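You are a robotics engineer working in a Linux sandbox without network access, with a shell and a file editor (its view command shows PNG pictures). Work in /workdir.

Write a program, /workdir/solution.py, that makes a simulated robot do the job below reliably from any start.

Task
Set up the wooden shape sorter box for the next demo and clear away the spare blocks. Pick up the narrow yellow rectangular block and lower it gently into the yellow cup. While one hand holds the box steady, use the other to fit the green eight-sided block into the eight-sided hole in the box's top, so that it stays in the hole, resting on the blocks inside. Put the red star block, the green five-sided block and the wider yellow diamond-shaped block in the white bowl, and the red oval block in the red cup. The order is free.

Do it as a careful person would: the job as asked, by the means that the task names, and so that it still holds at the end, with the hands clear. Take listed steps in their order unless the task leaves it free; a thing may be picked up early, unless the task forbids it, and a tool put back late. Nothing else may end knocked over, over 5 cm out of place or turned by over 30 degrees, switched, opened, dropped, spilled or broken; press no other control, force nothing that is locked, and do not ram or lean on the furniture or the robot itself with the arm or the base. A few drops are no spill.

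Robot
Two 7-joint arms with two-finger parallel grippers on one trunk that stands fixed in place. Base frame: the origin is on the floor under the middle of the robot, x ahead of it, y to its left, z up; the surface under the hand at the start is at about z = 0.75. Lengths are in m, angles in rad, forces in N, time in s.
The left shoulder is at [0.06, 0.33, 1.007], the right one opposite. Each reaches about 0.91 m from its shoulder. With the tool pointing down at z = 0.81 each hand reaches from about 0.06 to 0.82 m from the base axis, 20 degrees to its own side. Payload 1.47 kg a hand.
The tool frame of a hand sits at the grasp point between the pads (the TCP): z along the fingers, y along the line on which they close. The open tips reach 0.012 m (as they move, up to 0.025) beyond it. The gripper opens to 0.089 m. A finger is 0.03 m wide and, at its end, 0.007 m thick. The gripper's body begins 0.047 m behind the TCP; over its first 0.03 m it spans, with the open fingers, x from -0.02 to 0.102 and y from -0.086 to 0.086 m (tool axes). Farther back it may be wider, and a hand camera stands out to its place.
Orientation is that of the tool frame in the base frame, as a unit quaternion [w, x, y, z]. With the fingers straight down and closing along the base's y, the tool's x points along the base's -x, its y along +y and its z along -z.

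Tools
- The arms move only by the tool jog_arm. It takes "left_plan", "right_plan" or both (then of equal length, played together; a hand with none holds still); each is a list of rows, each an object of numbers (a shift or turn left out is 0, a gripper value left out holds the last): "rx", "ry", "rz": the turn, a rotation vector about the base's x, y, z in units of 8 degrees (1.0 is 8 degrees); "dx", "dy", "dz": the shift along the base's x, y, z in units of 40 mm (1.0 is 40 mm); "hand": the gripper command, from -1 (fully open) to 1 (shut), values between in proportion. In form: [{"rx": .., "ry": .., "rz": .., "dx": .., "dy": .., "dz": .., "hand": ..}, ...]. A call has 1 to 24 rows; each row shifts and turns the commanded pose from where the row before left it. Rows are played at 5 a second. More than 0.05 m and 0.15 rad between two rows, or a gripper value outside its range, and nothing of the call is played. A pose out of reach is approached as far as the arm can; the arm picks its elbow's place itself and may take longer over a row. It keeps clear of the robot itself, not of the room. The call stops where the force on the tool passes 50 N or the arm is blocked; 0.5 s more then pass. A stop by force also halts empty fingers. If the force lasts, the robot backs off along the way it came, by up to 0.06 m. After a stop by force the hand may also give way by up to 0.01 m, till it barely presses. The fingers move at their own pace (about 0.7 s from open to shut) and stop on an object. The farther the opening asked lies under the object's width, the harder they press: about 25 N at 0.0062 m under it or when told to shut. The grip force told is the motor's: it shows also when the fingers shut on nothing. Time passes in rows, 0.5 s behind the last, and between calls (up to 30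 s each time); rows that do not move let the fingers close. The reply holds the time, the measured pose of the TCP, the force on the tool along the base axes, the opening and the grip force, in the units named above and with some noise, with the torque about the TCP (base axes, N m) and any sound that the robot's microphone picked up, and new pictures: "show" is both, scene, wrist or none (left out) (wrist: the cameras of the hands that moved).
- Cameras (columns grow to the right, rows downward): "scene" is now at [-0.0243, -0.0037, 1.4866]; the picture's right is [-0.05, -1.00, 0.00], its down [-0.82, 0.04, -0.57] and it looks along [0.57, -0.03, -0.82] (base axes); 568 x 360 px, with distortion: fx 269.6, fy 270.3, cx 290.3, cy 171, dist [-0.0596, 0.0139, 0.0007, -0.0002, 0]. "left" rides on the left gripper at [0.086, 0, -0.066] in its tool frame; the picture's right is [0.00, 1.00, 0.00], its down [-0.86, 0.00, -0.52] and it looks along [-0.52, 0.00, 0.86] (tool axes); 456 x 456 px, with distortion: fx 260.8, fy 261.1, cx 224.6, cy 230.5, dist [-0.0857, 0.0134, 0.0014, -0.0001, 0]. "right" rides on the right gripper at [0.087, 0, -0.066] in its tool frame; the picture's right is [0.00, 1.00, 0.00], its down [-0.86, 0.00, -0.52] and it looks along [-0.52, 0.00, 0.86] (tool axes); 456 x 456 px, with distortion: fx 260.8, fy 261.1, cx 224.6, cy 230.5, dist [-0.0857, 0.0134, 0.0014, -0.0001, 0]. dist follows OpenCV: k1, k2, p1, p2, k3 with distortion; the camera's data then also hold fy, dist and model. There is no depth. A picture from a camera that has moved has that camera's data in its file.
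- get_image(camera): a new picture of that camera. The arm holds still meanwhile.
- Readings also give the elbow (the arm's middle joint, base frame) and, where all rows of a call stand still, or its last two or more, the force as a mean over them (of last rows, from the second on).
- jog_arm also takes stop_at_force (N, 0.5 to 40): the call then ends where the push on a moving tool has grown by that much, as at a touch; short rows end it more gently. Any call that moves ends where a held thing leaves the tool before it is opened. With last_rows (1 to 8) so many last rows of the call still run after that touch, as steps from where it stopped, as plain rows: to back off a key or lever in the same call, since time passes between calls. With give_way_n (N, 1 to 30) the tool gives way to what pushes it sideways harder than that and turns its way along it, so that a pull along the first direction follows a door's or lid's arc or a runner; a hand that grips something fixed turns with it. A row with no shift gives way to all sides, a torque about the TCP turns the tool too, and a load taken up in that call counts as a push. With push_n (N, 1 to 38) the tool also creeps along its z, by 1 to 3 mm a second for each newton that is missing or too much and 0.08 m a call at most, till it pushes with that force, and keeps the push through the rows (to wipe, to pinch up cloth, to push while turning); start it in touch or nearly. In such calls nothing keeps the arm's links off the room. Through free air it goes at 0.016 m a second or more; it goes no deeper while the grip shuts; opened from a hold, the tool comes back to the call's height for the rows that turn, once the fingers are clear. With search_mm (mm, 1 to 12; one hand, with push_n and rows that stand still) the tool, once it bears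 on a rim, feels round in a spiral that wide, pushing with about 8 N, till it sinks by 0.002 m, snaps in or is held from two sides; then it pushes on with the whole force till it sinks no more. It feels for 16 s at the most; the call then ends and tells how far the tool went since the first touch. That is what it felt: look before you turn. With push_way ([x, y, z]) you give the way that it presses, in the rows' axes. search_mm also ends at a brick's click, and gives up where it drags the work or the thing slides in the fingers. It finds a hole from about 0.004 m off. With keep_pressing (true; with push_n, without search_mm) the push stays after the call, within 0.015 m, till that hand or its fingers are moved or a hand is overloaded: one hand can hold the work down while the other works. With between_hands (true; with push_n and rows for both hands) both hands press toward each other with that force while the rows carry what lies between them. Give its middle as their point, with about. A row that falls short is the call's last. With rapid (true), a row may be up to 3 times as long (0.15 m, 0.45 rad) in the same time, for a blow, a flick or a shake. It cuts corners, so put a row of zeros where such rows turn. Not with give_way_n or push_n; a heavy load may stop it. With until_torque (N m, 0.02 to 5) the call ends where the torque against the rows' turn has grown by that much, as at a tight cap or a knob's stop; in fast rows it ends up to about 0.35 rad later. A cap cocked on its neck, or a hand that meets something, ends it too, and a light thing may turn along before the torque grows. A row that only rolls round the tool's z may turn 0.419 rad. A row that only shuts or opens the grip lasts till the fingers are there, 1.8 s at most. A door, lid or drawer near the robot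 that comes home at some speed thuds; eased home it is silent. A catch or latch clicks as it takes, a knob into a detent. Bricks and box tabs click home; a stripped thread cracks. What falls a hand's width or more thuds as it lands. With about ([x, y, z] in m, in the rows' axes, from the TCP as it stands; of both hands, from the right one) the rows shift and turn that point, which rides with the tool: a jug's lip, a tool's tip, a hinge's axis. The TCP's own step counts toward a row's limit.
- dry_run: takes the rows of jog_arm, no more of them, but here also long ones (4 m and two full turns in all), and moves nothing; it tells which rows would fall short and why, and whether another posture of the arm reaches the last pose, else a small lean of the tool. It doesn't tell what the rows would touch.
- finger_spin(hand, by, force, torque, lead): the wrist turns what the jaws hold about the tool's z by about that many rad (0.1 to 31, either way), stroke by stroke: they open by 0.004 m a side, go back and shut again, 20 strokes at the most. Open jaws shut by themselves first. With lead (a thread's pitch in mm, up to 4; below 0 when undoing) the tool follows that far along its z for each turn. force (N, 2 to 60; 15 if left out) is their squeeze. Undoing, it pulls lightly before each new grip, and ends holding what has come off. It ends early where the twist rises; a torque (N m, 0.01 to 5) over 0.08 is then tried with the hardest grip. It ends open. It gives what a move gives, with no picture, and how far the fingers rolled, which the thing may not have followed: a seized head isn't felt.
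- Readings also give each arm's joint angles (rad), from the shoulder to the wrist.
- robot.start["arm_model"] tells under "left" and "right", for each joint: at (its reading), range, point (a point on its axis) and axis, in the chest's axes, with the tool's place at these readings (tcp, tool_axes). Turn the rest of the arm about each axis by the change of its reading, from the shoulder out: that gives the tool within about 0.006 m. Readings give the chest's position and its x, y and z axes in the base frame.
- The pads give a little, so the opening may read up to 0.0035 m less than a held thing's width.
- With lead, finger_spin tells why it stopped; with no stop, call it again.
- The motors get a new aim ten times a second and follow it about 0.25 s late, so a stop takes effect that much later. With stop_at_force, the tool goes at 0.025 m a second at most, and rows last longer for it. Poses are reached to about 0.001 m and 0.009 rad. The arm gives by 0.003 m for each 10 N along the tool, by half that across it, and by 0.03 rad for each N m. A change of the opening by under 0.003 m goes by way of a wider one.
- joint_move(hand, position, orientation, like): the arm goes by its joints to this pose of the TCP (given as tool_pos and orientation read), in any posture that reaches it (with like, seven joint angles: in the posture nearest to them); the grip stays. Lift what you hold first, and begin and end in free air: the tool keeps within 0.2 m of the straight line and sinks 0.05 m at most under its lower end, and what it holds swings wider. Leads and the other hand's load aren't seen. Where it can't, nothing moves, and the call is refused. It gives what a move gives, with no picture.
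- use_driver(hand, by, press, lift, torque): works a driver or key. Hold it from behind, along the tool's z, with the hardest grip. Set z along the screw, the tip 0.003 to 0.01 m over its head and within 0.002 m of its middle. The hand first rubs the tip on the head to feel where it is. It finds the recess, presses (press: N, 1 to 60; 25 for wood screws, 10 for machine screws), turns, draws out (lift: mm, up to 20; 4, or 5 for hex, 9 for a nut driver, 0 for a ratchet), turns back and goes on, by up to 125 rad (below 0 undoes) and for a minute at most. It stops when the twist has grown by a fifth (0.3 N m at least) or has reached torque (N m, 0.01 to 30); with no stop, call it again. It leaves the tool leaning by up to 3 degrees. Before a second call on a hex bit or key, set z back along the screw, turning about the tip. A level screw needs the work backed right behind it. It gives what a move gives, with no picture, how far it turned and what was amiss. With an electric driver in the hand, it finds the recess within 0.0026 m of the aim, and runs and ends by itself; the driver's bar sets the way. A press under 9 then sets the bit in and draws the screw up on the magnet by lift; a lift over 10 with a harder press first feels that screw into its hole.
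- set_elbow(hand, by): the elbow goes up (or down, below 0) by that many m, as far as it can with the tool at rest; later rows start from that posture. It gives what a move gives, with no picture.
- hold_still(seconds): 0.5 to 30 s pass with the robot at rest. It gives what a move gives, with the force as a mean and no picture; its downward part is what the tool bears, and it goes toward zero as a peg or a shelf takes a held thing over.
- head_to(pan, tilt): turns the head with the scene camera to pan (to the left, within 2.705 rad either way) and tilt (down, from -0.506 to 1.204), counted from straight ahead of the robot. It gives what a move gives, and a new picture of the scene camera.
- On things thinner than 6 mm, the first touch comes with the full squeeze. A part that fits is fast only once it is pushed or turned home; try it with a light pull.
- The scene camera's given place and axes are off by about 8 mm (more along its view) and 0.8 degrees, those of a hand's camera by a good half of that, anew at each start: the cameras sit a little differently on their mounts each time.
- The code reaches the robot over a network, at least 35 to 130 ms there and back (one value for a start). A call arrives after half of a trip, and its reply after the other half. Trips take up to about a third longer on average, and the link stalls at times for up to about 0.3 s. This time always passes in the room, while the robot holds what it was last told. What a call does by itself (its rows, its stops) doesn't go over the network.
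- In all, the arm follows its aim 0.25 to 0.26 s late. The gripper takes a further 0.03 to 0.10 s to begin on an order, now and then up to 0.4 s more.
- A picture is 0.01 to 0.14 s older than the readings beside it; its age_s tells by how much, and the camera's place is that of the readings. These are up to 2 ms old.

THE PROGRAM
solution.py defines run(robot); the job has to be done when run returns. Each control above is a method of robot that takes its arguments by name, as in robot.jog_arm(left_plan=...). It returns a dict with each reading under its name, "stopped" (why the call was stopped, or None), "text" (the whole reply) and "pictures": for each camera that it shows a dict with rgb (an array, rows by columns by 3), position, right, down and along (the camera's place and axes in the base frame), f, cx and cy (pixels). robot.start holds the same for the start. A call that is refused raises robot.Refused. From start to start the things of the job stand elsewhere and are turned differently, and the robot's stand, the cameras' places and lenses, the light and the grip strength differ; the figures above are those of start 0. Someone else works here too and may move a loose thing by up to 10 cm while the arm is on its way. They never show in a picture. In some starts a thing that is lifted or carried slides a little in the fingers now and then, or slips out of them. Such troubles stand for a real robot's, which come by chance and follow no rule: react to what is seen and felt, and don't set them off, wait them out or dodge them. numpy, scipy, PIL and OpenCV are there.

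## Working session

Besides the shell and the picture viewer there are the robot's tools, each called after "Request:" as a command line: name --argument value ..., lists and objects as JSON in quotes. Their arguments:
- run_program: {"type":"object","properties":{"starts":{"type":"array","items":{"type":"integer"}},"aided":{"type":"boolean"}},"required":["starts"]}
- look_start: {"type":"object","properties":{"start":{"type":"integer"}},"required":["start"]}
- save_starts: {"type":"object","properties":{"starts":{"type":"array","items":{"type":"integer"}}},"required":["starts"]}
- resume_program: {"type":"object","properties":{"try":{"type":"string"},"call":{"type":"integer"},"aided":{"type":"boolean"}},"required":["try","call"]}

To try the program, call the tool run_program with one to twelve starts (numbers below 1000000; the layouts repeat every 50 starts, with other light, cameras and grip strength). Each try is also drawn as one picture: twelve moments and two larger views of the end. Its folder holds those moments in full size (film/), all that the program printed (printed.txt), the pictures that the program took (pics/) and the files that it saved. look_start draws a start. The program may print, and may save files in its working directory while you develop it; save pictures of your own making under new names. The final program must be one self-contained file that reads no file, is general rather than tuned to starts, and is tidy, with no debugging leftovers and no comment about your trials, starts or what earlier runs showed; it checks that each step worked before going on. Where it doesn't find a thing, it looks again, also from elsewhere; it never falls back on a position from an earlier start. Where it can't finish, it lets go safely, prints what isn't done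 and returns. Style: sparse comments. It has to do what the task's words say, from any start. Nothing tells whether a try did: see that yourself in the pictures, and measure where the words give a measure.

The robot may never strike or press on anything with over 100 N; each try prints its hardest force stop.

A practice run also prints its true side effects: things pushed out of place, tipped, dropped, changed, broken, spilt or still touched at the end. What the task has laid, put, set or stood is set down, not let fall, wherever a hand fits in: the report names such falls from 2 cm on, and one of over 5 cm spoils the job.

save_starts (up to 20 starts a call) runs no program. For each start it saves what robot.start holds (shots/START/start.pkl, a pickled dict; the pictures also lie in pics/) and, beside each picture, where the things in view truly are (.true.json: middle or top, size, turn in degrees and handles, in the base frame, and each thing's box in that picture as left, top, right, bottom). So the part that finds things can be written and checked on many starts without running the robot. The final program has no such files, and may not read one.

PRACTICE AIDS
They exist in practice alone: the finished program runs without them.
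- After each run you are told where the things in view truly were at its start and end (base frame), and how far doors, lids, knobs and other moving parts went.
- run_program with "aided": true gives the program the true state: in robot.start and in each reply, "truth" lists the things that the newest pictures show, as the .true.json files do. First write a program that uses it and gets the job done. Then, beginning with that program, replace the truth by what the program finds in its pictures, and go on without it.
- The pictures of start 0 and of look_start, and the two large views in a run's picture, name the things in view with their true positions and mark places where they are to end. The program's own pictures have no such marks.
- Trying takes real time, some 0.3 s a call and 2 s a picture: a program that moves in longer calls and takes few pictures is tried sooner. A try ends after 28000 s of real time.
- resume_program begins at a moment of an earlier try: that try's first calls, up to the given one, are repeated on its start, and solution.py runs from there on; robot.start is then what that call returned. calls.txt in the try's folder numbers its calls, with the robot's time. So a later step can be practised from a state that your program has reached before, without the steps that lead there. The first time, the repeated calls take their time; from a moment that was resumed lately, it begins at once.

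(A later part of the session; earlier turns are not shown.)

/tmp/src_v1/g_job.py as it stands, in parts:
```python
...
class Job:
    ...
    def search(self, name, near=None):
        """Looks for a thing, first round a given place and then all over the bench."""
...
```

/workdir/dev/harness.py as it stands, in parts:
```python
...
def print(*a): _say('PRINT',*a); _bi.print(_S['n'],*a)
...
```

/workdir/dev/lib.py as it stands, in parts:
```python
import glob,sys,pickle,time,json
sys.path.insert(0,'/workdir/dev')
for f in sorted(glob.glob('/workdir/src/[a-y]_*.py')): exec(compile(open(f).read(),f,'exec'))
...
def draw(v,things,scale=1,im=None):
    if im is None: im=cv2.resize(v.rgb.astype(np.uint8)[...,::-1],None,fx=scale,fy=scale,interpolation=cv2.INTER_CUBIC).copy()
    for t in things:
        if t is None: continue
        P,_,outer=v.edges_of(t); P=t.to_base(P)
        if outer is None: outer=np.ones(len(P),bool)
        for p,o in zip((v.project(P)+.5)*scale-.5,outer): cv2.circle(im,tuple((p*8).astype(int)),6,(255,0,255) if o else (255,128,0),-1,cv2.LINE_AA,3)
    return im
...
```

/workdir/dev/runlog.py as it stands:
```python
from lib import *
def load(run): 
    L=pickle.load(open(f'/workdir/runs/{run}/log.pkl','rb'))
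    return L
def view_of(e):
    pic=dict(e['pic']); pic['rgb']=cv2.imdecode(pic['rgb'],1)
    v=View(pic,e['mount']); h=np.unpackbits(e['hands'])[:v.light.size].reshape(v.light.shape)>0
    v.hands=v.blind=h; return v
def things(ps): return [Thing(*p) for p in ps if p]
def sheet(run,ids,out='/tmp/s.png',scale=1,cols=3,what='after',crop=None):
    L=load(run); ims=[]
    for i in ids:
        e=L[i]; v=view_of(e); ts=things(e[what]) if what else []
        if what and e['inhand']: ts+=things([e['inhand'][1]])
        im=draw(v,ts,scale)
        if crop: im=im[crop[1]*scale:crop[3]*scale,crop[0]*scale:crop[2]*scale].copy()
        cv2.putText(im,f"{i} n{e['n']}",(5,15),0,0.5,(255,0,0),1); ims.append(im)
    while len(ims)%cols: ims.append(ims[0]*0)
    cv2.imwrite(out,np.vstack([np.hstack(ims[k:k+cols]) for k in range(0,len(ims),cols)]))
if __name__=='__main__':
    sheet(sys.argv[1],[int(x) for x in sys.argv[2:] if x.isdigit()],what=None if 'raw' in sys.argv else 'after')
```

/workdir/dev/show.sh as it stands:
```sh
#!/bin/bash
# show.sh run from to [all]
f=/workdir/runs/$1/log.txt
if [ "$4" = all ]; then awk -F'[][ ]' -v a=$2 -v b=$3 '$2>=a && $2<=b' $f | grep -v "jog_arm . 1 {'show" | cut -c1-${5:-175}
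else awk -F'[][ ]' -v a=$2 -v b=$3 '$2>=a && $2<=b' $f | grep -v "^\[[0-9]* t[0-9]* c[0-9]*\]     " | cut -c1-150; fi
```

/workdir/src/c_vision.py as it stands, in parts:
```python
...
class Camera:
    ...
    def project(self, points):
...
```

```bash
cd /workdir && dev/show.sh 010_start8 158 196 all 170 | grep -v "  see .* \(box\|octagon\|red cup\)"; dev/show.sh 010_start8 196 300 | grep -E "PRINT|==|lower|in_goal|grasp"
```

```text
[158 t301 c41]   see 47 bowl [ 0.518 -0.371  0.778] s1.08 sp5 ERR [-0.3  0.5]
[158 t301 c41]  in_goal 47 diamond [ 0.528 -0.359  0.78 ] s0.90 sp5 ERR [0.3 0.7 2.2] 0 tilt 1/2
[158 t301 c42]  in_goal 47 star [ 0.508 -0.385  0.783] s0.55 sp5 ERR [2.7 3.2 2.1] -1 tilt 4/16
[158 t301 c42] == transfer ['pentagon']
[158 t301 c42] == pick ['pentagon']
[158 t301 c44]  grasp pentagon left [ 0.59  -0.006  0.797  0.417  0.503  0.223] cost 12.3 direct True w 0.0342
[158 t301 c44]  travel right [ 0.28 -0.5   1.1  -0.5   0.    0.  ]
[159 t307 c44]     jog_arm r 12   pos [0.2789, -0.5006, 1.1] f [0.1, 0.5, 1.1] w 0.0449 0.0 J [ 0.1 -0.8 -0.4  2.2 -0.3  1.6  0.2] el 1.2472 
[159 t307 c44]  travel left [ 0.59  -0.006  0.882  0.417  0.503  0.223]
[160 t313 c44]     jog_arm l 23   pos [0.5899, -0.0054, 0.8813] f [0.4, 0.2, -0.2] w 0.0302 0.1 J [ 0.4  0.5  0.3  1.7 -0.9  0.9  1.7] el 1.239 
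[161 t314 c44]     jog_arm l 1  {'hand': -0.12787463356598971} pos [0.59, -0.0054, 0.8813] f [0.1, 0.0, 0.3] w 0.0499 0.1 J [ 0.4  0.5  0.3  1.7 -0.9  0.9  1.7] el 1.239 
[162 t314 c44]     jog_arm l 1   pos [0.59, -0.0054, 0.8814] f [0.4, -0.1, 0.1] w 0.0499 0.0 J [ 0.4  0.5  0.3  1.7 -0.9  0.9  1.7] el 1.239 
[163 t315 c45]   see 48 pentagon [ 0.594 -0.002  0.77 ] s0.53 sp4 ERR [-0.7 -0.4  0. ] -1 tilt 0/0
[163 t315 c45]  grasp pentagon left [ 0.591 -0.005  0.797  0.392  0.508  0.21 ] cost 10.9 direct True w 0.0342
[163 t315 c45]  travel left [ 0.591 -0.005  0.827  0.392  0.508  0.21 ]
[164 t317 c45]     jog_arm l 3   pos [0.5899, -0.0062, 0.8267] f [0.3, -0.1, 0.1] w 0.0499 0.1 J [ 0.5  0.6  0.3  1.8 -1.   0.8  1.8] el 1.2253 
[165 t318 c45]   see 49 pentagon [ 0.594 -0.002  0.77 ] s0.59 sp3 ERR [-0.3 -0.3  0. ] 0 tilt 0/0
[165 t318 c45]  grasp pentagon left [ 0.591 -0.005  0.797  0.406  0.505  0.217] cost 10.9 direct True w 0.0342
[166 t319 c45]     jog_arm l 2   pos [0.5909, -0.0049, 0.8188] f [0.0, -1.0, -0.2] w 0.0499 0.0 J [ 0.5  0.6  0.3  1.8 -1.   0.8  1.8] el 1.2226 
[167 t321 c45]     jog_arm l 6 {'stop_at_force': 5}  pos [0.592, -0.0058, 0.7979] f [-0.6, 0.4, 1.1] w 0.0499 0.0 J [ 0.5  0.6  0.2  1.7 -1.   0.7  1.8] el 1.2093 
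[167 t321 c45]  lower (5,) False miss [ 0.9 -0.5  1.1  2.1 -3.9 -1.7]
[168 t322 c45]     jog_arm l 1  {'hand': 1.0} pos [0.5919, -0.0057, 0.7981] f [0.8, 0.0, 0.3] w 0.0353 28.3 J [ 0.5  0.6  0.2  1.7 -1.   0.7  1.8] el 1.2093 
[169 t323 c45]     jog_arm l 1   pos [0.5919, -0.0057, 0.7981] f [-0.4, -0.9, 0.8] w 0.0353 27.7 J [ 0.5  0.6  0.2  1.7 -1.   0.7  1.8] el 1.2093 
[170 t323 c45]   fit  50 s0.59 moved [-4.5  0.6 -0.4] [  0.5 -10.7   1.1]
[170 t323 c45]   held pentagon [ 0.591 -0.004  0.77 ] s0.00 sp3 ERR [-3.3 -1.2  0. ] 0 tilt 11/0 [-2.022 -0.027  1.821]
[171 t325 c46]     jog_arm l 5   pos [0.591, -0.006, 0.8568] f [-0.8, 0.2, -0.4] w 0.0353 28.2 J [ 0.4  0.5  0.3  1.8 -0.9  0.8  1.7] el 1.2325 
[171 t325 c46] == set_down ['bowl']
[171 t325 c46]  travel left [ 0.482 -0.344  0.944 -0.609  0.589 -0.436]
[172 t330 c46]     jog_arm l 17   pos [0.4816, -0.3445, 0.9442] f [0.4, -0.4, -0.6] w 0.0353 28.3 J [ 0.8  0.8  0.5  1.2 -1.   0.6  1.1] el 1.1672 
[173 t330 c46]   fit  51 s0.61 moved [ 0.7 -0.2 -0.7] [ 0.1  0.6 -0.4]
[173 t330 c46]   held pentagon [ 0.487 -0.346  0.917] s0.00 sp3 ERR [-2.8  2.6  0.5] 0 tilt 1/11 [-2.022 -0.027  1.821]
[173 t330 c46]   see 51 bowl [ 0.516 -0.372  0.778] s1.05 sp5 ERR [-2.2  0.3]
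[173 t330 c46]  travel left [ 0.48  -0.344  0.901 -0.616  0.58  -0.431]
[174 t332 c46]     jog_arm l 3   pos [0.4808, -0.3446, 0.9012] f [0.1, -0.1, -0.4] w 0.0353 27.2 J [ 0.8  0.9  0.5  1.2 -1.1  0.6  1.1] el 1.1524 
[175 t333 c47]   fit  52 s0.55 moved [-0.3 -0.1 -0. ] [-0.1  0.1  0.8]
[175 t333 c47]   held pentagon [ 0.486 -0.346  0.875] s0.00 sp3 ERR [-3.2  2.5  0.5] -1 tilt 0/10 [-2.022 -0.027  1.821]
[175 t333 c47]   see 52 bowl [ 0.516 -0.372  0.778] s1.01 sp5 ERR [-2.4  0.1]
[176 t335 c47]     jog_arm l 3   pos [0.4796, -0.3439, 0.8872] f [0.0, -0.5, -0.3] w 0.0353 28.1 J [ 0.8  0.9  0.4  1.2 -1.1  0.6  1.2] el 1.1462 
[177 t338 c47]     jog_arm l 12 {'stop_at_force': 4}  pos [0.4816, -0.3463, 0.8416] f [0.0, 0.4, 0.9] w 0.0353 27.4 J [ 0.8  1.   0.4  1.2 -1.2  0.5  1.2] el 1.1248 STOP 
[177 t338 c47]       text: stopped in row 12 (left hand): the force on the tool changed by as much as was asked; the commanded pose now lies on the row's line, as far alo
[178 t339 c47]     hold_still r 0 {'seconds': 0.5}  pos [0.2791, -0.5005, 1.1] f [-0.6, 0.1, 0.8] w 0.0449 0.1 J [ 0.1 -0.8 -0.4  2.2 -0.3  1.6  0.2] el 1.2484 
[178 t339 c47]  lower (4,) True miss [ 1.4 -1.6  6.2 -0.  -1.2 -2.4]
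[179 t340 c47]     jog_arm l 3 {'stop_at_force': 7}  pos [0.4809, -0.3459, 0.8408] f [-1.3, 0.1, 6.3] w 0.0353 27.8 J [ 0.8  1.   0.4  1.2 -1.2  0.5  1.2] el 1.1271 
[179 t340 c47]  lower (7,) False miss [ 0.7 -1.2  5.4  0.8  4.4 -8.5]
[180 t342 c47]     jog_arm l 16 {'stop_at_force': 3}  pos [0.4809, -0.3457, 0.8412] f [1.0, 0.4, 1.0] w 0.0353 27.6 J [ 0.8  1.   0.4  1.2 -1.2  0.5  1.2] el 1.1261 STOP 
[180 t342 c47]       text: stopped in row 4 (left hand): the force on the tool changed by as much as was asked; the commanded pose now lies on the row's line, as far alon
[181 t343 c47]     hold_still r 0 {'seconds': 0.5}  pos [0.2791, -0.5005, 1.1] f [-0.2, -0.8, -0.4] w 0.0449 0.1 J [ 0.1 -0.8 -0.4  2.2 -0.3  1.6  0.2] el 1.2484 
[181 t343 c47]  lower (3, 0.0015) True miss [-0.8 -0.5 21.7 -0.6  1.7 -1.6]
[181 t343 c47] PRINT pentagon: it met something on the way down.
[181 t343 c47] == regroup []
[182 t345 c47]     jog_arm l 8   pos [0.4803, -0.3453, 0.9003] f [-0.4, 0.0, 0.5] w 0.0353 28.2 J [ 0.8  0.9  0.4  1.2 -1.1  0.6  1.1] el 1.1489 
[183 t347 c47]     hold_still r 0 {'seconds': 1.5}  pos [0.2791, -0.5005, 1.1] f [-0.7, -1.1, -0.5] w 0.0449 0.0 J [ 0.1 -0.8 -0.4  2.2 -0.3  1.6  0.2] el 1.2484 
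[183 t347 c47] == set_down ['bowl']
[183 t347 c47]  travel left [ 0.48  -0.345  0.943 -0.601  0.58  -0.429]
[184 t348 c47]     jog_arm l 3   pos [0.4803, -0.3445, 0.9431] f [0.2, 1.0, -0.9] w 0.0353 28.0 J [ 0.8  0.9  0.5  1.2 -1.   0.7  1.1] el 1.1643 
[185 t349 c48]   fit  53 s0.63 moved [ 0.1 -0.1  0.1] [0.  0.1 0.2]
[185 t349 c48]   held pentagon [ 0.485 -0.346  0.916] s0.00 sp3 ERR [-2.7  2.5  0.3] -1 tilt 0/10 [-2.022 -0.027  1.821]
[185 t349 c48]   see 53 bowl [ 0.516 -0.373  0.778] s1.07 sp5 ERR [-1.8  0.5]
[185 t349 c48]  travel left [ 0.481 -0.345  0.901 -0.598  0.578 -0.428]
[186 t351 c48]     jog_arm l 3   pos [0.4811, -0.3446, 0.9011] f [0.3, -0.5, -0.5] w 0.0353 27.9 J [ 0.8  0.9  0.4  1.2 -1.1  0.6  1.1] el 1.1512 
[187 t352 c49]   fit  54 s0.64 moved [ 0.1  0.2 -0.1] [ 0.2 -0.  -0.3]
[187 t352 c49]   held pentagon [ 0.486 -0.346  0.875] s0.00 sp3 ERR [-2.2  2.2  0.6] -1 tilt 0/10 [-2.022 -0.027  1.821]
[187 t352 c49]   see 54 bowl [ 0.518 -0.372  0.778] s1.07 sp5 ERR [-0.2  1.3]
[188 t354 c49]     jog_arm l 3   pos [0.4821, -0.3448, 0.8867] f [0.0, -0.3, 0.1] w 0.0353 28.2 J [ 0.8  0.9  0.4  1.2 -1.1  0.6  1.1] el 1.1434 
[189 t357 c49]     jog_arm l 12 {'stop_at_force': 4}  pos [0.4813, -0.3457, 0.8413] f [-1.5, 0.0, 0.5] w 0.0353 27.3 J [ 0.8  1.   0.3  1.2 -1.1  0.5  1.2] el 1.127 STOP 
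[189 t357 c49]       text: stopped in row 12 (left hand): the force on the tool changed by as much as was asked; the commanded pose now lies on the row's line, as far alo
[190 t358 c49]     hold_still r 0 {'seconds': 0.5}  pos [0.2791, -0.5005, 1.1] f [0.6, 0.6, -0.7] w 0.0449 0.1 J [ 0.1 -0.8 -0.4  2.2 -0.3  1.6  0.2] el 1.2484 
[190 t358 c49]  lower (4,) True miss [-0.7 -1.   6.   5.6 -0.1 -2.6]
[191 t360 c49]     jog_arm l 3 {'stop_at_force': 7}  pos [0.4824, -0.3454, 0.8407] f [-0.9, 0.3, 5.9] w 0.0353 28.1 J [ 0.8  1.   0.3  1.2 -1.1  0.5  1.2] el 1.1243 
[191 t360 c49]  lower (7,) False miss [ 0.1 -1.   5.4  3.   5.2 -5.2]
[192 t361 c49]     jog_arm l 16 {'stop_at_force': 3}  pos [0.4827, -0.3457, 0.8409] f [-1.2, 0.5, 3.0] w 0.0353 27.0 J [ 0.8  1.   0.3  1.2 -1.1  0.5  1.2] el 1.1267 STOP
[192 t361 c49]       text: stopped in row 4 (left hand): the force on the tool changed by as much as was asked; the commanded pose now lies on the row's line, as far alon
[193 t362 c49]     hold_still r 0 {'seconds': 0.5}  pos [0.2791, -0.5004, 1.1] f [0.1, 0.0, -0.2] w 0.0449 0.1 J [ 0.1 -0.8 -0.4  2.2 -0.3  1.6  0.2] el 1.2484 
[193 t362 c49]  lower (3, 0.0015) True miss [ 0.3 -0.6 21.7  1.6  1.3  4.1]
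[193 t362 c49] PRINT pentagon: it met something on the way down.
[193 t362 c49] == regroup []
[194 t364 c49]     jog_arm l 8   pos [0.4827, -0.3444, 0.9007] f [0.4, -0.5, 0.0] w 0.0353 28.2 J [ 0.8  0.9  0.4  1.2 -1.   0.6  1.1] el 1.1512 
[195 t366 c49]     hold_still r 0 {'seconds': 1.5}  pos [0.2791, -0.5005, 1.1] f [-0.2, 0.2, 0.4] w 0.0449 0.0 J [ 0.1 -0.8 -0.4  2.2 -0.3  1.6  0.2] el 1.2484 
[195 t366 c49] == set_down ['bowl']
[195 t366 c49]  travel left [ 0.482 -0.344  0.943 -0.605  0.576 -0.432]
[196 t368 c49]     jog_arm l 3   pos [0.4813, -0.3445, 0.9436] f [0.3, 0.2, 0.7] w 0.0353 28.3 J [ 0.8  0.8  0.4  1.2 -1.   0.6  1. ] el 1.1644 
[202 t377 c51]  lower (4,) True miss [ 1.  -1.2  5.6  1.3  1.1 -3.5]
[203 t378 c51]  lower (7,) False miss [  0.7  -1.2   5.1   0.7   6.9 -11.8]
[205 t381 c51]  lower (3, 0.0015) True miss [ 0.7 -0.8 21.5 -2.8 -1.9 -3.9]
[205 t381 c51] PRINT pentagon: it met something on the way down.
[205 t381 c51] == regroup []
[207 t385 c51] == set_down []
[217 t402 c55]  lower (4,) False miss [ 0.6 -0.   0.  -5.2 -0.2  5.5]
[219 t405 c55]  lower (3, 0.0015) True miss [-0.  -0.1 10.6 -3.8 -4.2  1.2]
[222 t408 c55] == pick ['pentagon']
[222 t408 c59]  grasp pentagon left [ 0.579 -0.156  0.797 -1.68  -0.06  -0.547] cost 12.1 direct True w 0.0342
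[226 t417 c60]  grasp pentagon left [ 0.577 -0.161  0.797 -1.661 -0.05  -0.548] cost 10.6 direct True w 0.0342
[228 t420 c61]  grasp pentagon left [ 0.577 -0.162  0.797 -1.672 -0.056 -0.547] cost 10.6 direct True w 0.0342
[230 t423 c61]  lower (5,) False miss [ 0.1  0.5  0.1 -2.8 -3.  -1.9]
[234 t428 c61] == set_down ['bowl']
[241 t441 c63]  lower (4,) True miss [ 0.6  0.1  5.3 -1.1 -3.3 -0.2]
[242 t442 c63]  lower (7,) False miss [ 0.1 -0.8  4.6  0.3  2.5 -3.9]
[244 t445 c63]  lower (3, 0.0015) True miss [-0.5  0.3 20.8 -1.7  2.5 -2.4]
[244 t445 c63] PRINT pentagon: it met something on the way down.
[244 t445 c63] == regroup []
[246 t449 c63] == set_down ['bowl']
[253 t460 c65]  lower (4,) True miss [ 0.7 -1.9  5.6  2.3  6.9 -7.2]
[254 t461 c65]  lower (7,) False miss [-0.1 -0.6  5.1  2.9  4.7 -6.1]
[256 t464 c65]  lower (3, 0.0015) True miss [ 0.   0.1 21.6  1.6 -1.6  1.9]
[256 t464 c65] PRINT pentagon: it met something on the way down.
[256 t464 c65] == regroup []
[258 t468 c65] == set_down ['bowl']
[265 t479 c67]  lower (4,) True miss [-1.  -1.4  5.1 -1.3  3.6 -0.5]
[266 t480 c67]  lower (7,) False miss [-0.6 -0.8  4.7 -1.3  2.9 -2.4]
[268 t483 c67]  lower (3, 0.0015) True miss [-0.6 -0.1 21.2 -0.7 -2.2  1.6]
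[268 t483 c67] PRINT pentagon: it met something on the way down.
[268 t483 c67] == regroup []
[270 t487 c67] == set_down []
[276 t498 c69]  lower (4,) False miss [-0.9 -0.4 -1.1 -1.2  1.1 -0.5]
[278 t501 c69]  lower (3, 0.0015) True miss [ 0.2  0.1 10.2 -1.2  1.1 -0.5]
[281 t504 c69] == pick ['pentagon']
[281 t504 c70]  grasp pentagon left [ 0.579 -0.156  0.797 -1.676 -0.058 -0.547] cost 12.1 direct True w 0.0343
[285 t508 c71]  grasp pentagon left [ 0.577 -0.161  0.797 -1.676 -0.058 -0.547] cost 10.6 direct True w 0.0343
[287 t511 c71]  grasp pentagon left [ 0.577 -0.161  0.797 -1.698 -0.07  -0.546] cost 10.6 direct True w 0.0343
[289 t514 c71]  lower (5,) False miss [-0.4 -0.7 -0.9 -0.7 -0.8  3.4]
[293 t519 c72] == set_down ['bowl']
[300 t533 c74]  lower (4,) True miss [-0.7 -1.1  5.3  3.2 -0.4  0.4]
```

```bash
cd /workdir && python - <<'E'
import re,glob
for f in sorted(glob.glob('runs/0[01][09]_start*/log.txt')):
    out=[]
    for l in open(f):
        m=re.search(r'\[(\d+) .*fit +(\d+) s([-\d.]+) moved \[(.*?)\] \[(.*?)\]',l)
        if m:
            a=[float(x) for x in m[4].split()]; b=[float(x) for x in m[5].split()]
            if max(map(abs,a))>2.2 or max(map(abs,b))>4 or float(m[3])<0.4: out.append(f'{m[1]}:s{m[3]} {a} {b}')
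    print(f[5:15],out)
E
grep -h "in_goal" runs/010_start[1567]/log.txt runs/009_start[023]/log.txt | grep -E "octagon|NOT" | cut -c1-130
```

```text
009_start0 []
009_start1 []
009_start2 ['57:s0.47 [-0.2, -2.4, 0.6] [-0.4, 0.2, 0.7]', '64:s0.31 [-0.6, -0.2, 0.8] [0.7, -0.2, 0.1]', '139:s0.51 [-13.1, -0.8, -2.1] [0.1, -33.0, 3.6]', '141:s0.48 [12.5, 0.7, 2.4] [-0.4, 33.7, -4.1]']
009_start3 []
010_start1 ['62:s0.39 [0.0, 0.5, 0.1] [-0.1, -0.1, 0.2]']
010_start4 ['122:s0.59 [-1.2, 0.4, 4.1] [-0.2, 3.3, 0.7]']
010_start5 ['40:s0.54 [1.7, -0.2, -1.1] [0.3, -5.2, 0.4]', '68:s0.35 [-0.1, 0.0, -0.4] [0.1, -0.4, -0.5]']
010_start6 ['58:s0.35 [0.2, -0.0, -0.1] [0.1, 0.2, 0.2]']
010_start7 ['59:s0.49 [-1.0, 0.5, 3.6] [0.7, 2.0, -1.0]', '84:s0.69 [-0.5, 0.3, 9.7] [-0.8, 0.3, -0.4]']
010_start8 ['99:s0.34 [0.2, 0.0, -0.1] [0.1, -0.4, 0.0]', '170:s0.59 [-4.5, 0.6, -0.4] [0.5, -10.7, 1.1]', '233:s0.69 [-2.2, 0.7, -2.2] [0.5, -10.9, 0.1]', '292:s0.63 [-2.9, 0.4, -1.5] [0.4, -10.3, 0.4]', '334:s0.38 [-0.3, -0.0, 0.2] [0.0, -0.2, 0.2]']
[179 t340 c55]  in_goal 44 octagon [0.549 0.009 0.895] s0.75 sp5 ERR [-1.3  2.3 19. ] -0 tilt 0/2
[187 t350 c52]  in_goal 47 octagon [0.552 0.241 0.88 ] s0.45 sp5 ERR [0.9 0.4 4. ] 0 tilt 0/3
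[187 t376 c49]  in_goal 43 octagon [0.622 0.073 0.892] s0.68 sp5 ERR [-0.3  3.  16. ] -1 tilt 0/2
[179 t347 c50]  in_goal 43 octagon [0.477 0.158 0.895] s0.76 sp5 ERR [ 0.3  2.5 19. ] -1 tilt 0/3
[190 t368 c48]  in_goal 48 octagon [0.582 0.137 0.892] s0.66 sp5 ERR [-1.5  0.6 16. ] -0 tilt 0/1
[195 t372 c40]  in_goal 46 octagon [0.755 0.184 0.895] s0.86 sp5 ERR [-3.8  0.1 19. ] -0 tilt 0/3
[187 t343 c45]  in_goal 47 octagon [0.721 0.112 0.895] s0.94 sp5 ERR [-1.4 -0.9 19. ] -0 tilt 0/3
```

```bash
cd /workdir && dev/show.sh 010_start7 52 64 all 160| grep -v "  see"; echo; dev/show.sh 010_start7 78 90 all 160 | grep -v "  see"; echo; dev/show.sh 010_start4 116 124 all 160 | grep -v "  see"; grep -n "fit  " runs/009_start2/log.txt | grep -E "^\S+\[(13[5-9]|14[0-3])"; cat > /tmp/b.py <<'E'
import sys; sys.path.insert(0,'/workdir/dev')
from runlog import *
ims=[]
for run,n in (('010_start8',170),('010_start8',233),('009_start2',139),('010_start7',84)):
    L=load(run); e=[x for x in L if x['n']==n][0]; v=view_of(e)
    a,b=things(e['inhand'][:2]); c=v.project(a.centre); s=4
    for t in (a,b):
        im=cv2.copyMakeBorder(draw(v,[t],s),300,300,300,300,0); x,y=(c*s).astype(int)+300
        im=im[y-220:y+220,x-180:x+180].copy(); cv2.putText(im,f"{run} {n} s{t.score:.2f}",(5,15),0,0.5,(255,255,255),1); ims.append(im)
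cv2.imwrite('/tmp/s.png',np.vstack([np.hstack(ims[0::2]),np.hstack(ims[1::2])]))
E
OMP_NUM_THREADS=1 python /tmp/b.py
```

```text
[52 t116 c21]     jog_arm r 2   pos [0.6625, 0.0722, 0.8209] f [-0.1, 0.2, 0.0] w 0.0458 0.0 J [ 0.5  1.   0.2  0.9 -0.2  1.1  0.2] el 1.1118 
[53 t118 c21]     jog_arm r 6 {'stop_at_force': 5}  pos [0.6627, 0.0714, 0.798] f [0.6, -0.1, -0.3] w 0.0458 0.0 J [ 0.5  1.1  0.2  0.9 -0.2  1.1  0.2] el 1.104
[53 t118 c21]  lower (5,) False miss [-0.4 -0.7 -0.2 -3.1  1.2 -1.4]
[54 t120 c21]     jog_arm r 1  {'hand': 1.0} pos [0.6629, 0.0714, 0.7983] f [-0.7, 0.3, 0.0] w 0.031 28.2 J [ 0.5  1.1  0.2  0.9 -0.2  1.1  0.2] el 1.1037 
[55 t121 c21]     jog_arm r 1   pos [0.6629, 0.0714, 0.7983] f [0.4, 0.1, 0.4] w 0.031 27.5 J [ 0.5  1.1  0.2  0.9 -0.2  1.1  0.2] el 1.1037 
[56 t121 c21]   fit  14 s0.43 moved [-0.1  0.2  0.5] [ 0.4  0.  -0.3]
[56 t121 c21]   held oval [0.664 0.072 0.77 ] s0.00 sp3 ERR [0.2 0.4 0. ] -1 tilt 0/0 [-0.411  0.032  0.455]
[57 t123 c21]     jog_arm r 5   pos [0.6629, 0.0723, 0.8596] f [0.1, 0.0, 0.4] w 0.031 27.9 J [ 0.5  1.   0.2  0.9 -0.2  1.2  0.2] el 1.1205 
[57 t123 c21] == set_down ['red cup']
[57 t123 c21]  travel right [ 0.612 -0.241  0.924 -0.     0.093 -0.003]
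[58 t128 c21]     jog_arm r 18   pos [0.6123, -0.2419, 0.923] f [-0.3, -0.3, 0.0] w 0.031 27.8 J [ 0.1  0.3  0.1  1.8 -0.   0.9  0.2] el 1.2763 
[59 t128 c22]   fit  15 s0.49 moved [-1.   0.5  3.6] [ 0.7  2.  -1. ]
[59 t128 c22]   held oval [ 0.613 -0.242  0.891] s0.00 sp3 ERR [0.1 0.  0.1] -1 tilt 2/1 [-0.411  0.032  0.455]
[59 t128 c22]  travel right [ 0.612 -0.24   0.886 -0.017  0.057 -0.015]
[60 t130 c22]     jog_arm r 3   pos [0.6121, -0.2397, 0.8853] f [0.2, -0.4, -0.9] w 0.031 28.1 J [ 0.1  0.3  0.   1.9 -0.1  0.9  0.2] el 1.2684 
[61 t131 c22]   fit  16 s0.46 moved [-0.  -0.4 -0.1] [ 0.1  0.2 -0. ]
[61 t131 c22]   held oval [ 0.612 -0.24   0.854] s0.00 sp3 ERR [-0.1  0.  -0.4] -1 tilt 0/3 [-0.411  0.032  0.455]
[62 t133 c23]     jog_arm r 3   pos [0.6119, -0.2415, 0.8722] f [-0.1, 1.0, -0.5] w 0.031 27.6 J [ 0.1  0.4  0.   1.9 -0.1  0.9  0.2] el 1.2627 
[63 t136 c23]     jog_arm r 13 {'stop_at_force': 4}  pos [0.6126, -0.2399, 0.8135] f [0.9, 0.5, -0.6] w 0.031 27.8 J [ 0.1  0.5  0.   1.9 -0.1  0.7  0.2] el 1.2
[63 t136 c23]  lower (4,) False miss [ 0.1  0.7 -0.3  0.2  5.   4.9]
[64 t138 c23]     jog_arm r 12 {'stop_at_force': 3}  pos [0.6127, -0.2403, 0.807] f [0.5, -0.5, 1.1] w 0.031 27.7 J [ 0.1  0.5  0.   1.9 -0.1  0.7  0.2] el 1.24
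[64 t138 c23]       text: stopped in row 7 (right hand): the force on the tool changed by as much as was asked; the commanded pose now lies on the row's line, a

[78 t160 c27]     jog_arm r 6 {'stop_at_force': 5}  pos [0.3956, -0.0166, 0.7987] f [-0.2, -0.1, 0.0] w 0.0457 0.1 J [ 0.4  0.3  0.3  2.3 -0.1  0.6 -0. ] el 1.2
[78 t160 c27]  lower (5,) False miss [ 0.7 -1.5  0.5 -4.5 -1.  -2.7]
[79 t161 c27]     jog_arm r 1  {'hand': 1.0} pos [0.3955, -0.0166, 0.7989] f [-0.3, -0.1, 0.3] w 0.0309 27.0 J [ 0.4  0.3  0.3  2.3 -0.1  0.6 -0. ] el 1.2792 
[80 t162 c27]     jog_arm r 1   pos [0.3955, -0.0165, 0.7989] f [0.1, 0.0, -0.3] w 0.0309 27.5 J [ 0.4  0.3  0.3  2.3 -0.1  0.6 -0. ] el 1.2792 
[81 t163 c27]   fit  20 s0.75 moved [1.1 1.1 0.6] [ 0.  -2.2  0.9]
[81 t163 c27]   held diamond [ 0.397 -0.015  0.77 ] s0.00 sp3 ERR [-0.3 -0.5  0. ] -1 tilt 2/0 [-0.892  0.07   1.045]
[82 t165 c27]     jog_arm r 4   pos [0.3955, -0.016, 0.8592] f [-0.1, -0.3, -0.5] w 0.0309 28.1 J [ 0.4  0.1  0.4  2.2 -0.1  0.8 -0.1] el 1.2927 
[82 t165 c27] == set_down ['bowl']
[82 t165 c28]  travel right [ 0.432 -0.382  0.928  0.446  0.032  0.014]
[83 t170 c28]     jog_arm r 20   pos [0.431, -0.3815, 0.9284] f [-1.0, 0.3, 0.2] w 0.0309 27.3 J [ 0.  -0.3 -0.1  2.5 -0.   0.9 -0.6] el 1.3014 
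[84 t170 c28]   fit  21 s0.69 moved [-0.5  0.3  9.7] [-0.8  0.3 -0.4]
[84 t170 c28]   held diamond [ 0.434 -0.38   0.89 ] s0.00 sp3 ERR [-1.  -0.1 -0.8] -1 tilt 1/0 [-0.892  0.07   1.045]
[84 t170 c29]  travel right [ 0.431 -0.383  0.896  0.438  0.022  0.025]
[85 t172 c29]     jog_arm r 3   pos [0.4316, -0.3837, 0.8947] f [-0.4, 0.1, -0.2] w 0.0309 27.5 J [ 0.  -0.2 -0.2  2.5 -0.   0.8 -0.6] el 1.3045 
[86 t173 c29]   fit  22 s0.69 moved [-0.7  0.2  0.2] [ 0.3 -0.   0.1]
[86 t173 c29]   held diamond [ 0.434 -0.382  0.856] s0.00 sp3 ERR [-1.2 -0.4 -0.9] -1 tilt 0/1 [-0.892  0.07   1.045]
[87 t175 c29]     jog_arm r 3   pos [0.4316, -0.3826, 0.8833] f [1.1, 1.1, 0.3] w 0.0309 27.5 J [ 0.  -0.2 -0.2  2.5 -0.   0.8 -0.6] el 1.3047 
[88 t178 c29]     jog_arm r 12 {'stop_at_force': 4}  pos [0.4317, -0.3822, 0.8296] f [-0.4, 0.1, 0.7] w 0.0309 28.0 J [ 0.  -0.1 -0.2  2.6  0.   0.6 -0.6] el 1.
[88 t178 c29]  lower (4,) False miss [ 0.4  0.5 -0.8  0.8  1.7  2.2]
[89 t180 c29]     jog_arm r 12 {'stop_at_force': 3}  pos [0.432, -0.3825, 0.8205] f [0.1, -0.2, 1.1] w 0.0309 27.3 J [ 0.  -0.1 -0.2  2.6  0.   0.6 -0.6] el 1.3
[89 t180 c29]       text: stopped in row 9 (right hand): the force on the tool changed by as much as was asked; the commanded pose now lies on the row's line, a
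[90 t182 c29]     hold_still r 0 {'seconds': 0.5}  pos [0.4321, -0.3825, 0.8206] f [-1.1, -1.0, 1.0] w 0.0309 27.4 J [ 0.  -0.1 -0.2  2.6  0.   0.6 -0.6] el 1.3
[90 t182 c29]  lower (3, 0.0015) True miss [0.8 0.2 6.2 0.8 1.7 2.2]

[116 t232 c39]     jog_arm r 6 {'stop_at_force': 5}  pos [0.3267, 0.0332, 0.8004] f [0.6, 1.0, 0.7] w 0.0463 0.1 J [ 0.5  0.2  0.4  2.3 -0.1  0.6  0.3] el 1.280
[116 t232 c39]  lower (5,) False miss [ 0.1  1.5  2.2  0.5 -2.6  1.1]
[117 t234 c39]     jog_arm r 1  {'hand': 1.0} pos [0.3267, 0.0332, 0.8005] f [-0.1, 0.1, 0.5] w 0.0313 27.6 J [ 0.5  0.2  0.4  2.3 -0.1  0.6  0.3] el 1.2805 
[118 t235 c39]     jog_arm r 1   pos [0.3267, 0.0332, 0.8005] f [0.8, 0.6, -0.8] w 0.0313 27.8 J [ 0.5  0.2  0.4  2.3 -0.1  0.6  0.3] el 1.2805 
[119 t235 c39]   fit  38 s0.66 moved [-1.2 -1.7  1.1] [-0.9  0.8 -0.7]
[119 t235 c39]   held diamond [0.325 0.033 0.77 ] s0.00 sp3 ERR [0.3 0.9 0. ] 1 tilt 1/0 [-2.268  0.051  2.366]
[120 t238 c39]     jog_arm r 5   pos [0.3272, 0.0317, 0.8602] f [0.5, 0.3, -0.2] w 0.0313 27.8 J [ 0.5  0.1  0.4  2.3 -0.1  0.8  0.2] el 1.2946 
[120 t238 c39] == set_down ['bowl']
[120 t238 c40]  travel right [ 0.46  -0.332  0.93   0.349 -0.021  0.012]
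[121 t242 c40]     jog_arm r 20   pos [0.4588, -0.3296, 0.9308] f [-0.4, 0.2, 0.3] w 0.0309 27.4 J [ 0.1 -0.2 -0.1  2.3 -0.   1.  -0.3] el 1.3057 
[122 t243 c40]   fit  39 s0.59 moved [-1.2  0.4  4.1] [-0.2  3.3  0.7]
[122 t243 c40]   held diamond [ 0.456 -0.33   0.896] s0.00 sp3 ERR [-0.8 -0.  -0.8] 0 tilt 3/1 [-2.268  0.051  2.366]
[122 t243 c41]  travel right [ 0.462 -0.332  0.892  0.362 -0.075 -0.005]
[123 t245 c41]     jog_arm r 3   pos [0.4605, -0.3312, 0.8902] f [-0.1, -0.3, 0.1] w 0.0309 28.2 J [ 0.1 -0.1 -0.1  2.3 -0.   0.9 -0.4] el 1.3016 
[124 t246 c41]   fit  40 s0.64 moved [-0.1 -0.1 -0.1] [ 0.1 -0.3 -0. ]
[124 t246 c41]   held diamond [ 0.456 -0.332  0.856] s0.00 sp3 ERR [-0.4  0.  -0.7] 0 tilt 0/4 [-2.268  0.051  2.366]
322:[137 t259 c32]   fit  33 s0.51 moved [-2.2  0.6 -0.7] [-0.4 -0.4 -0.3]
328:[139 t262 c33]   fit  34 s0.51 moved [-13.1  -0.8  -2.1] [  0.1 -33.    3.6]
334:[141 t265 c33]   fit  35 s0.48 moved [12.5  0.7  2.4] [-0.4 33.7 -4.1]
339:[143 t269 c34]   fit  36 s0.51 moved [ 0.6  0.7 -0.4] [ 0.1 -0.8  0.5]
```

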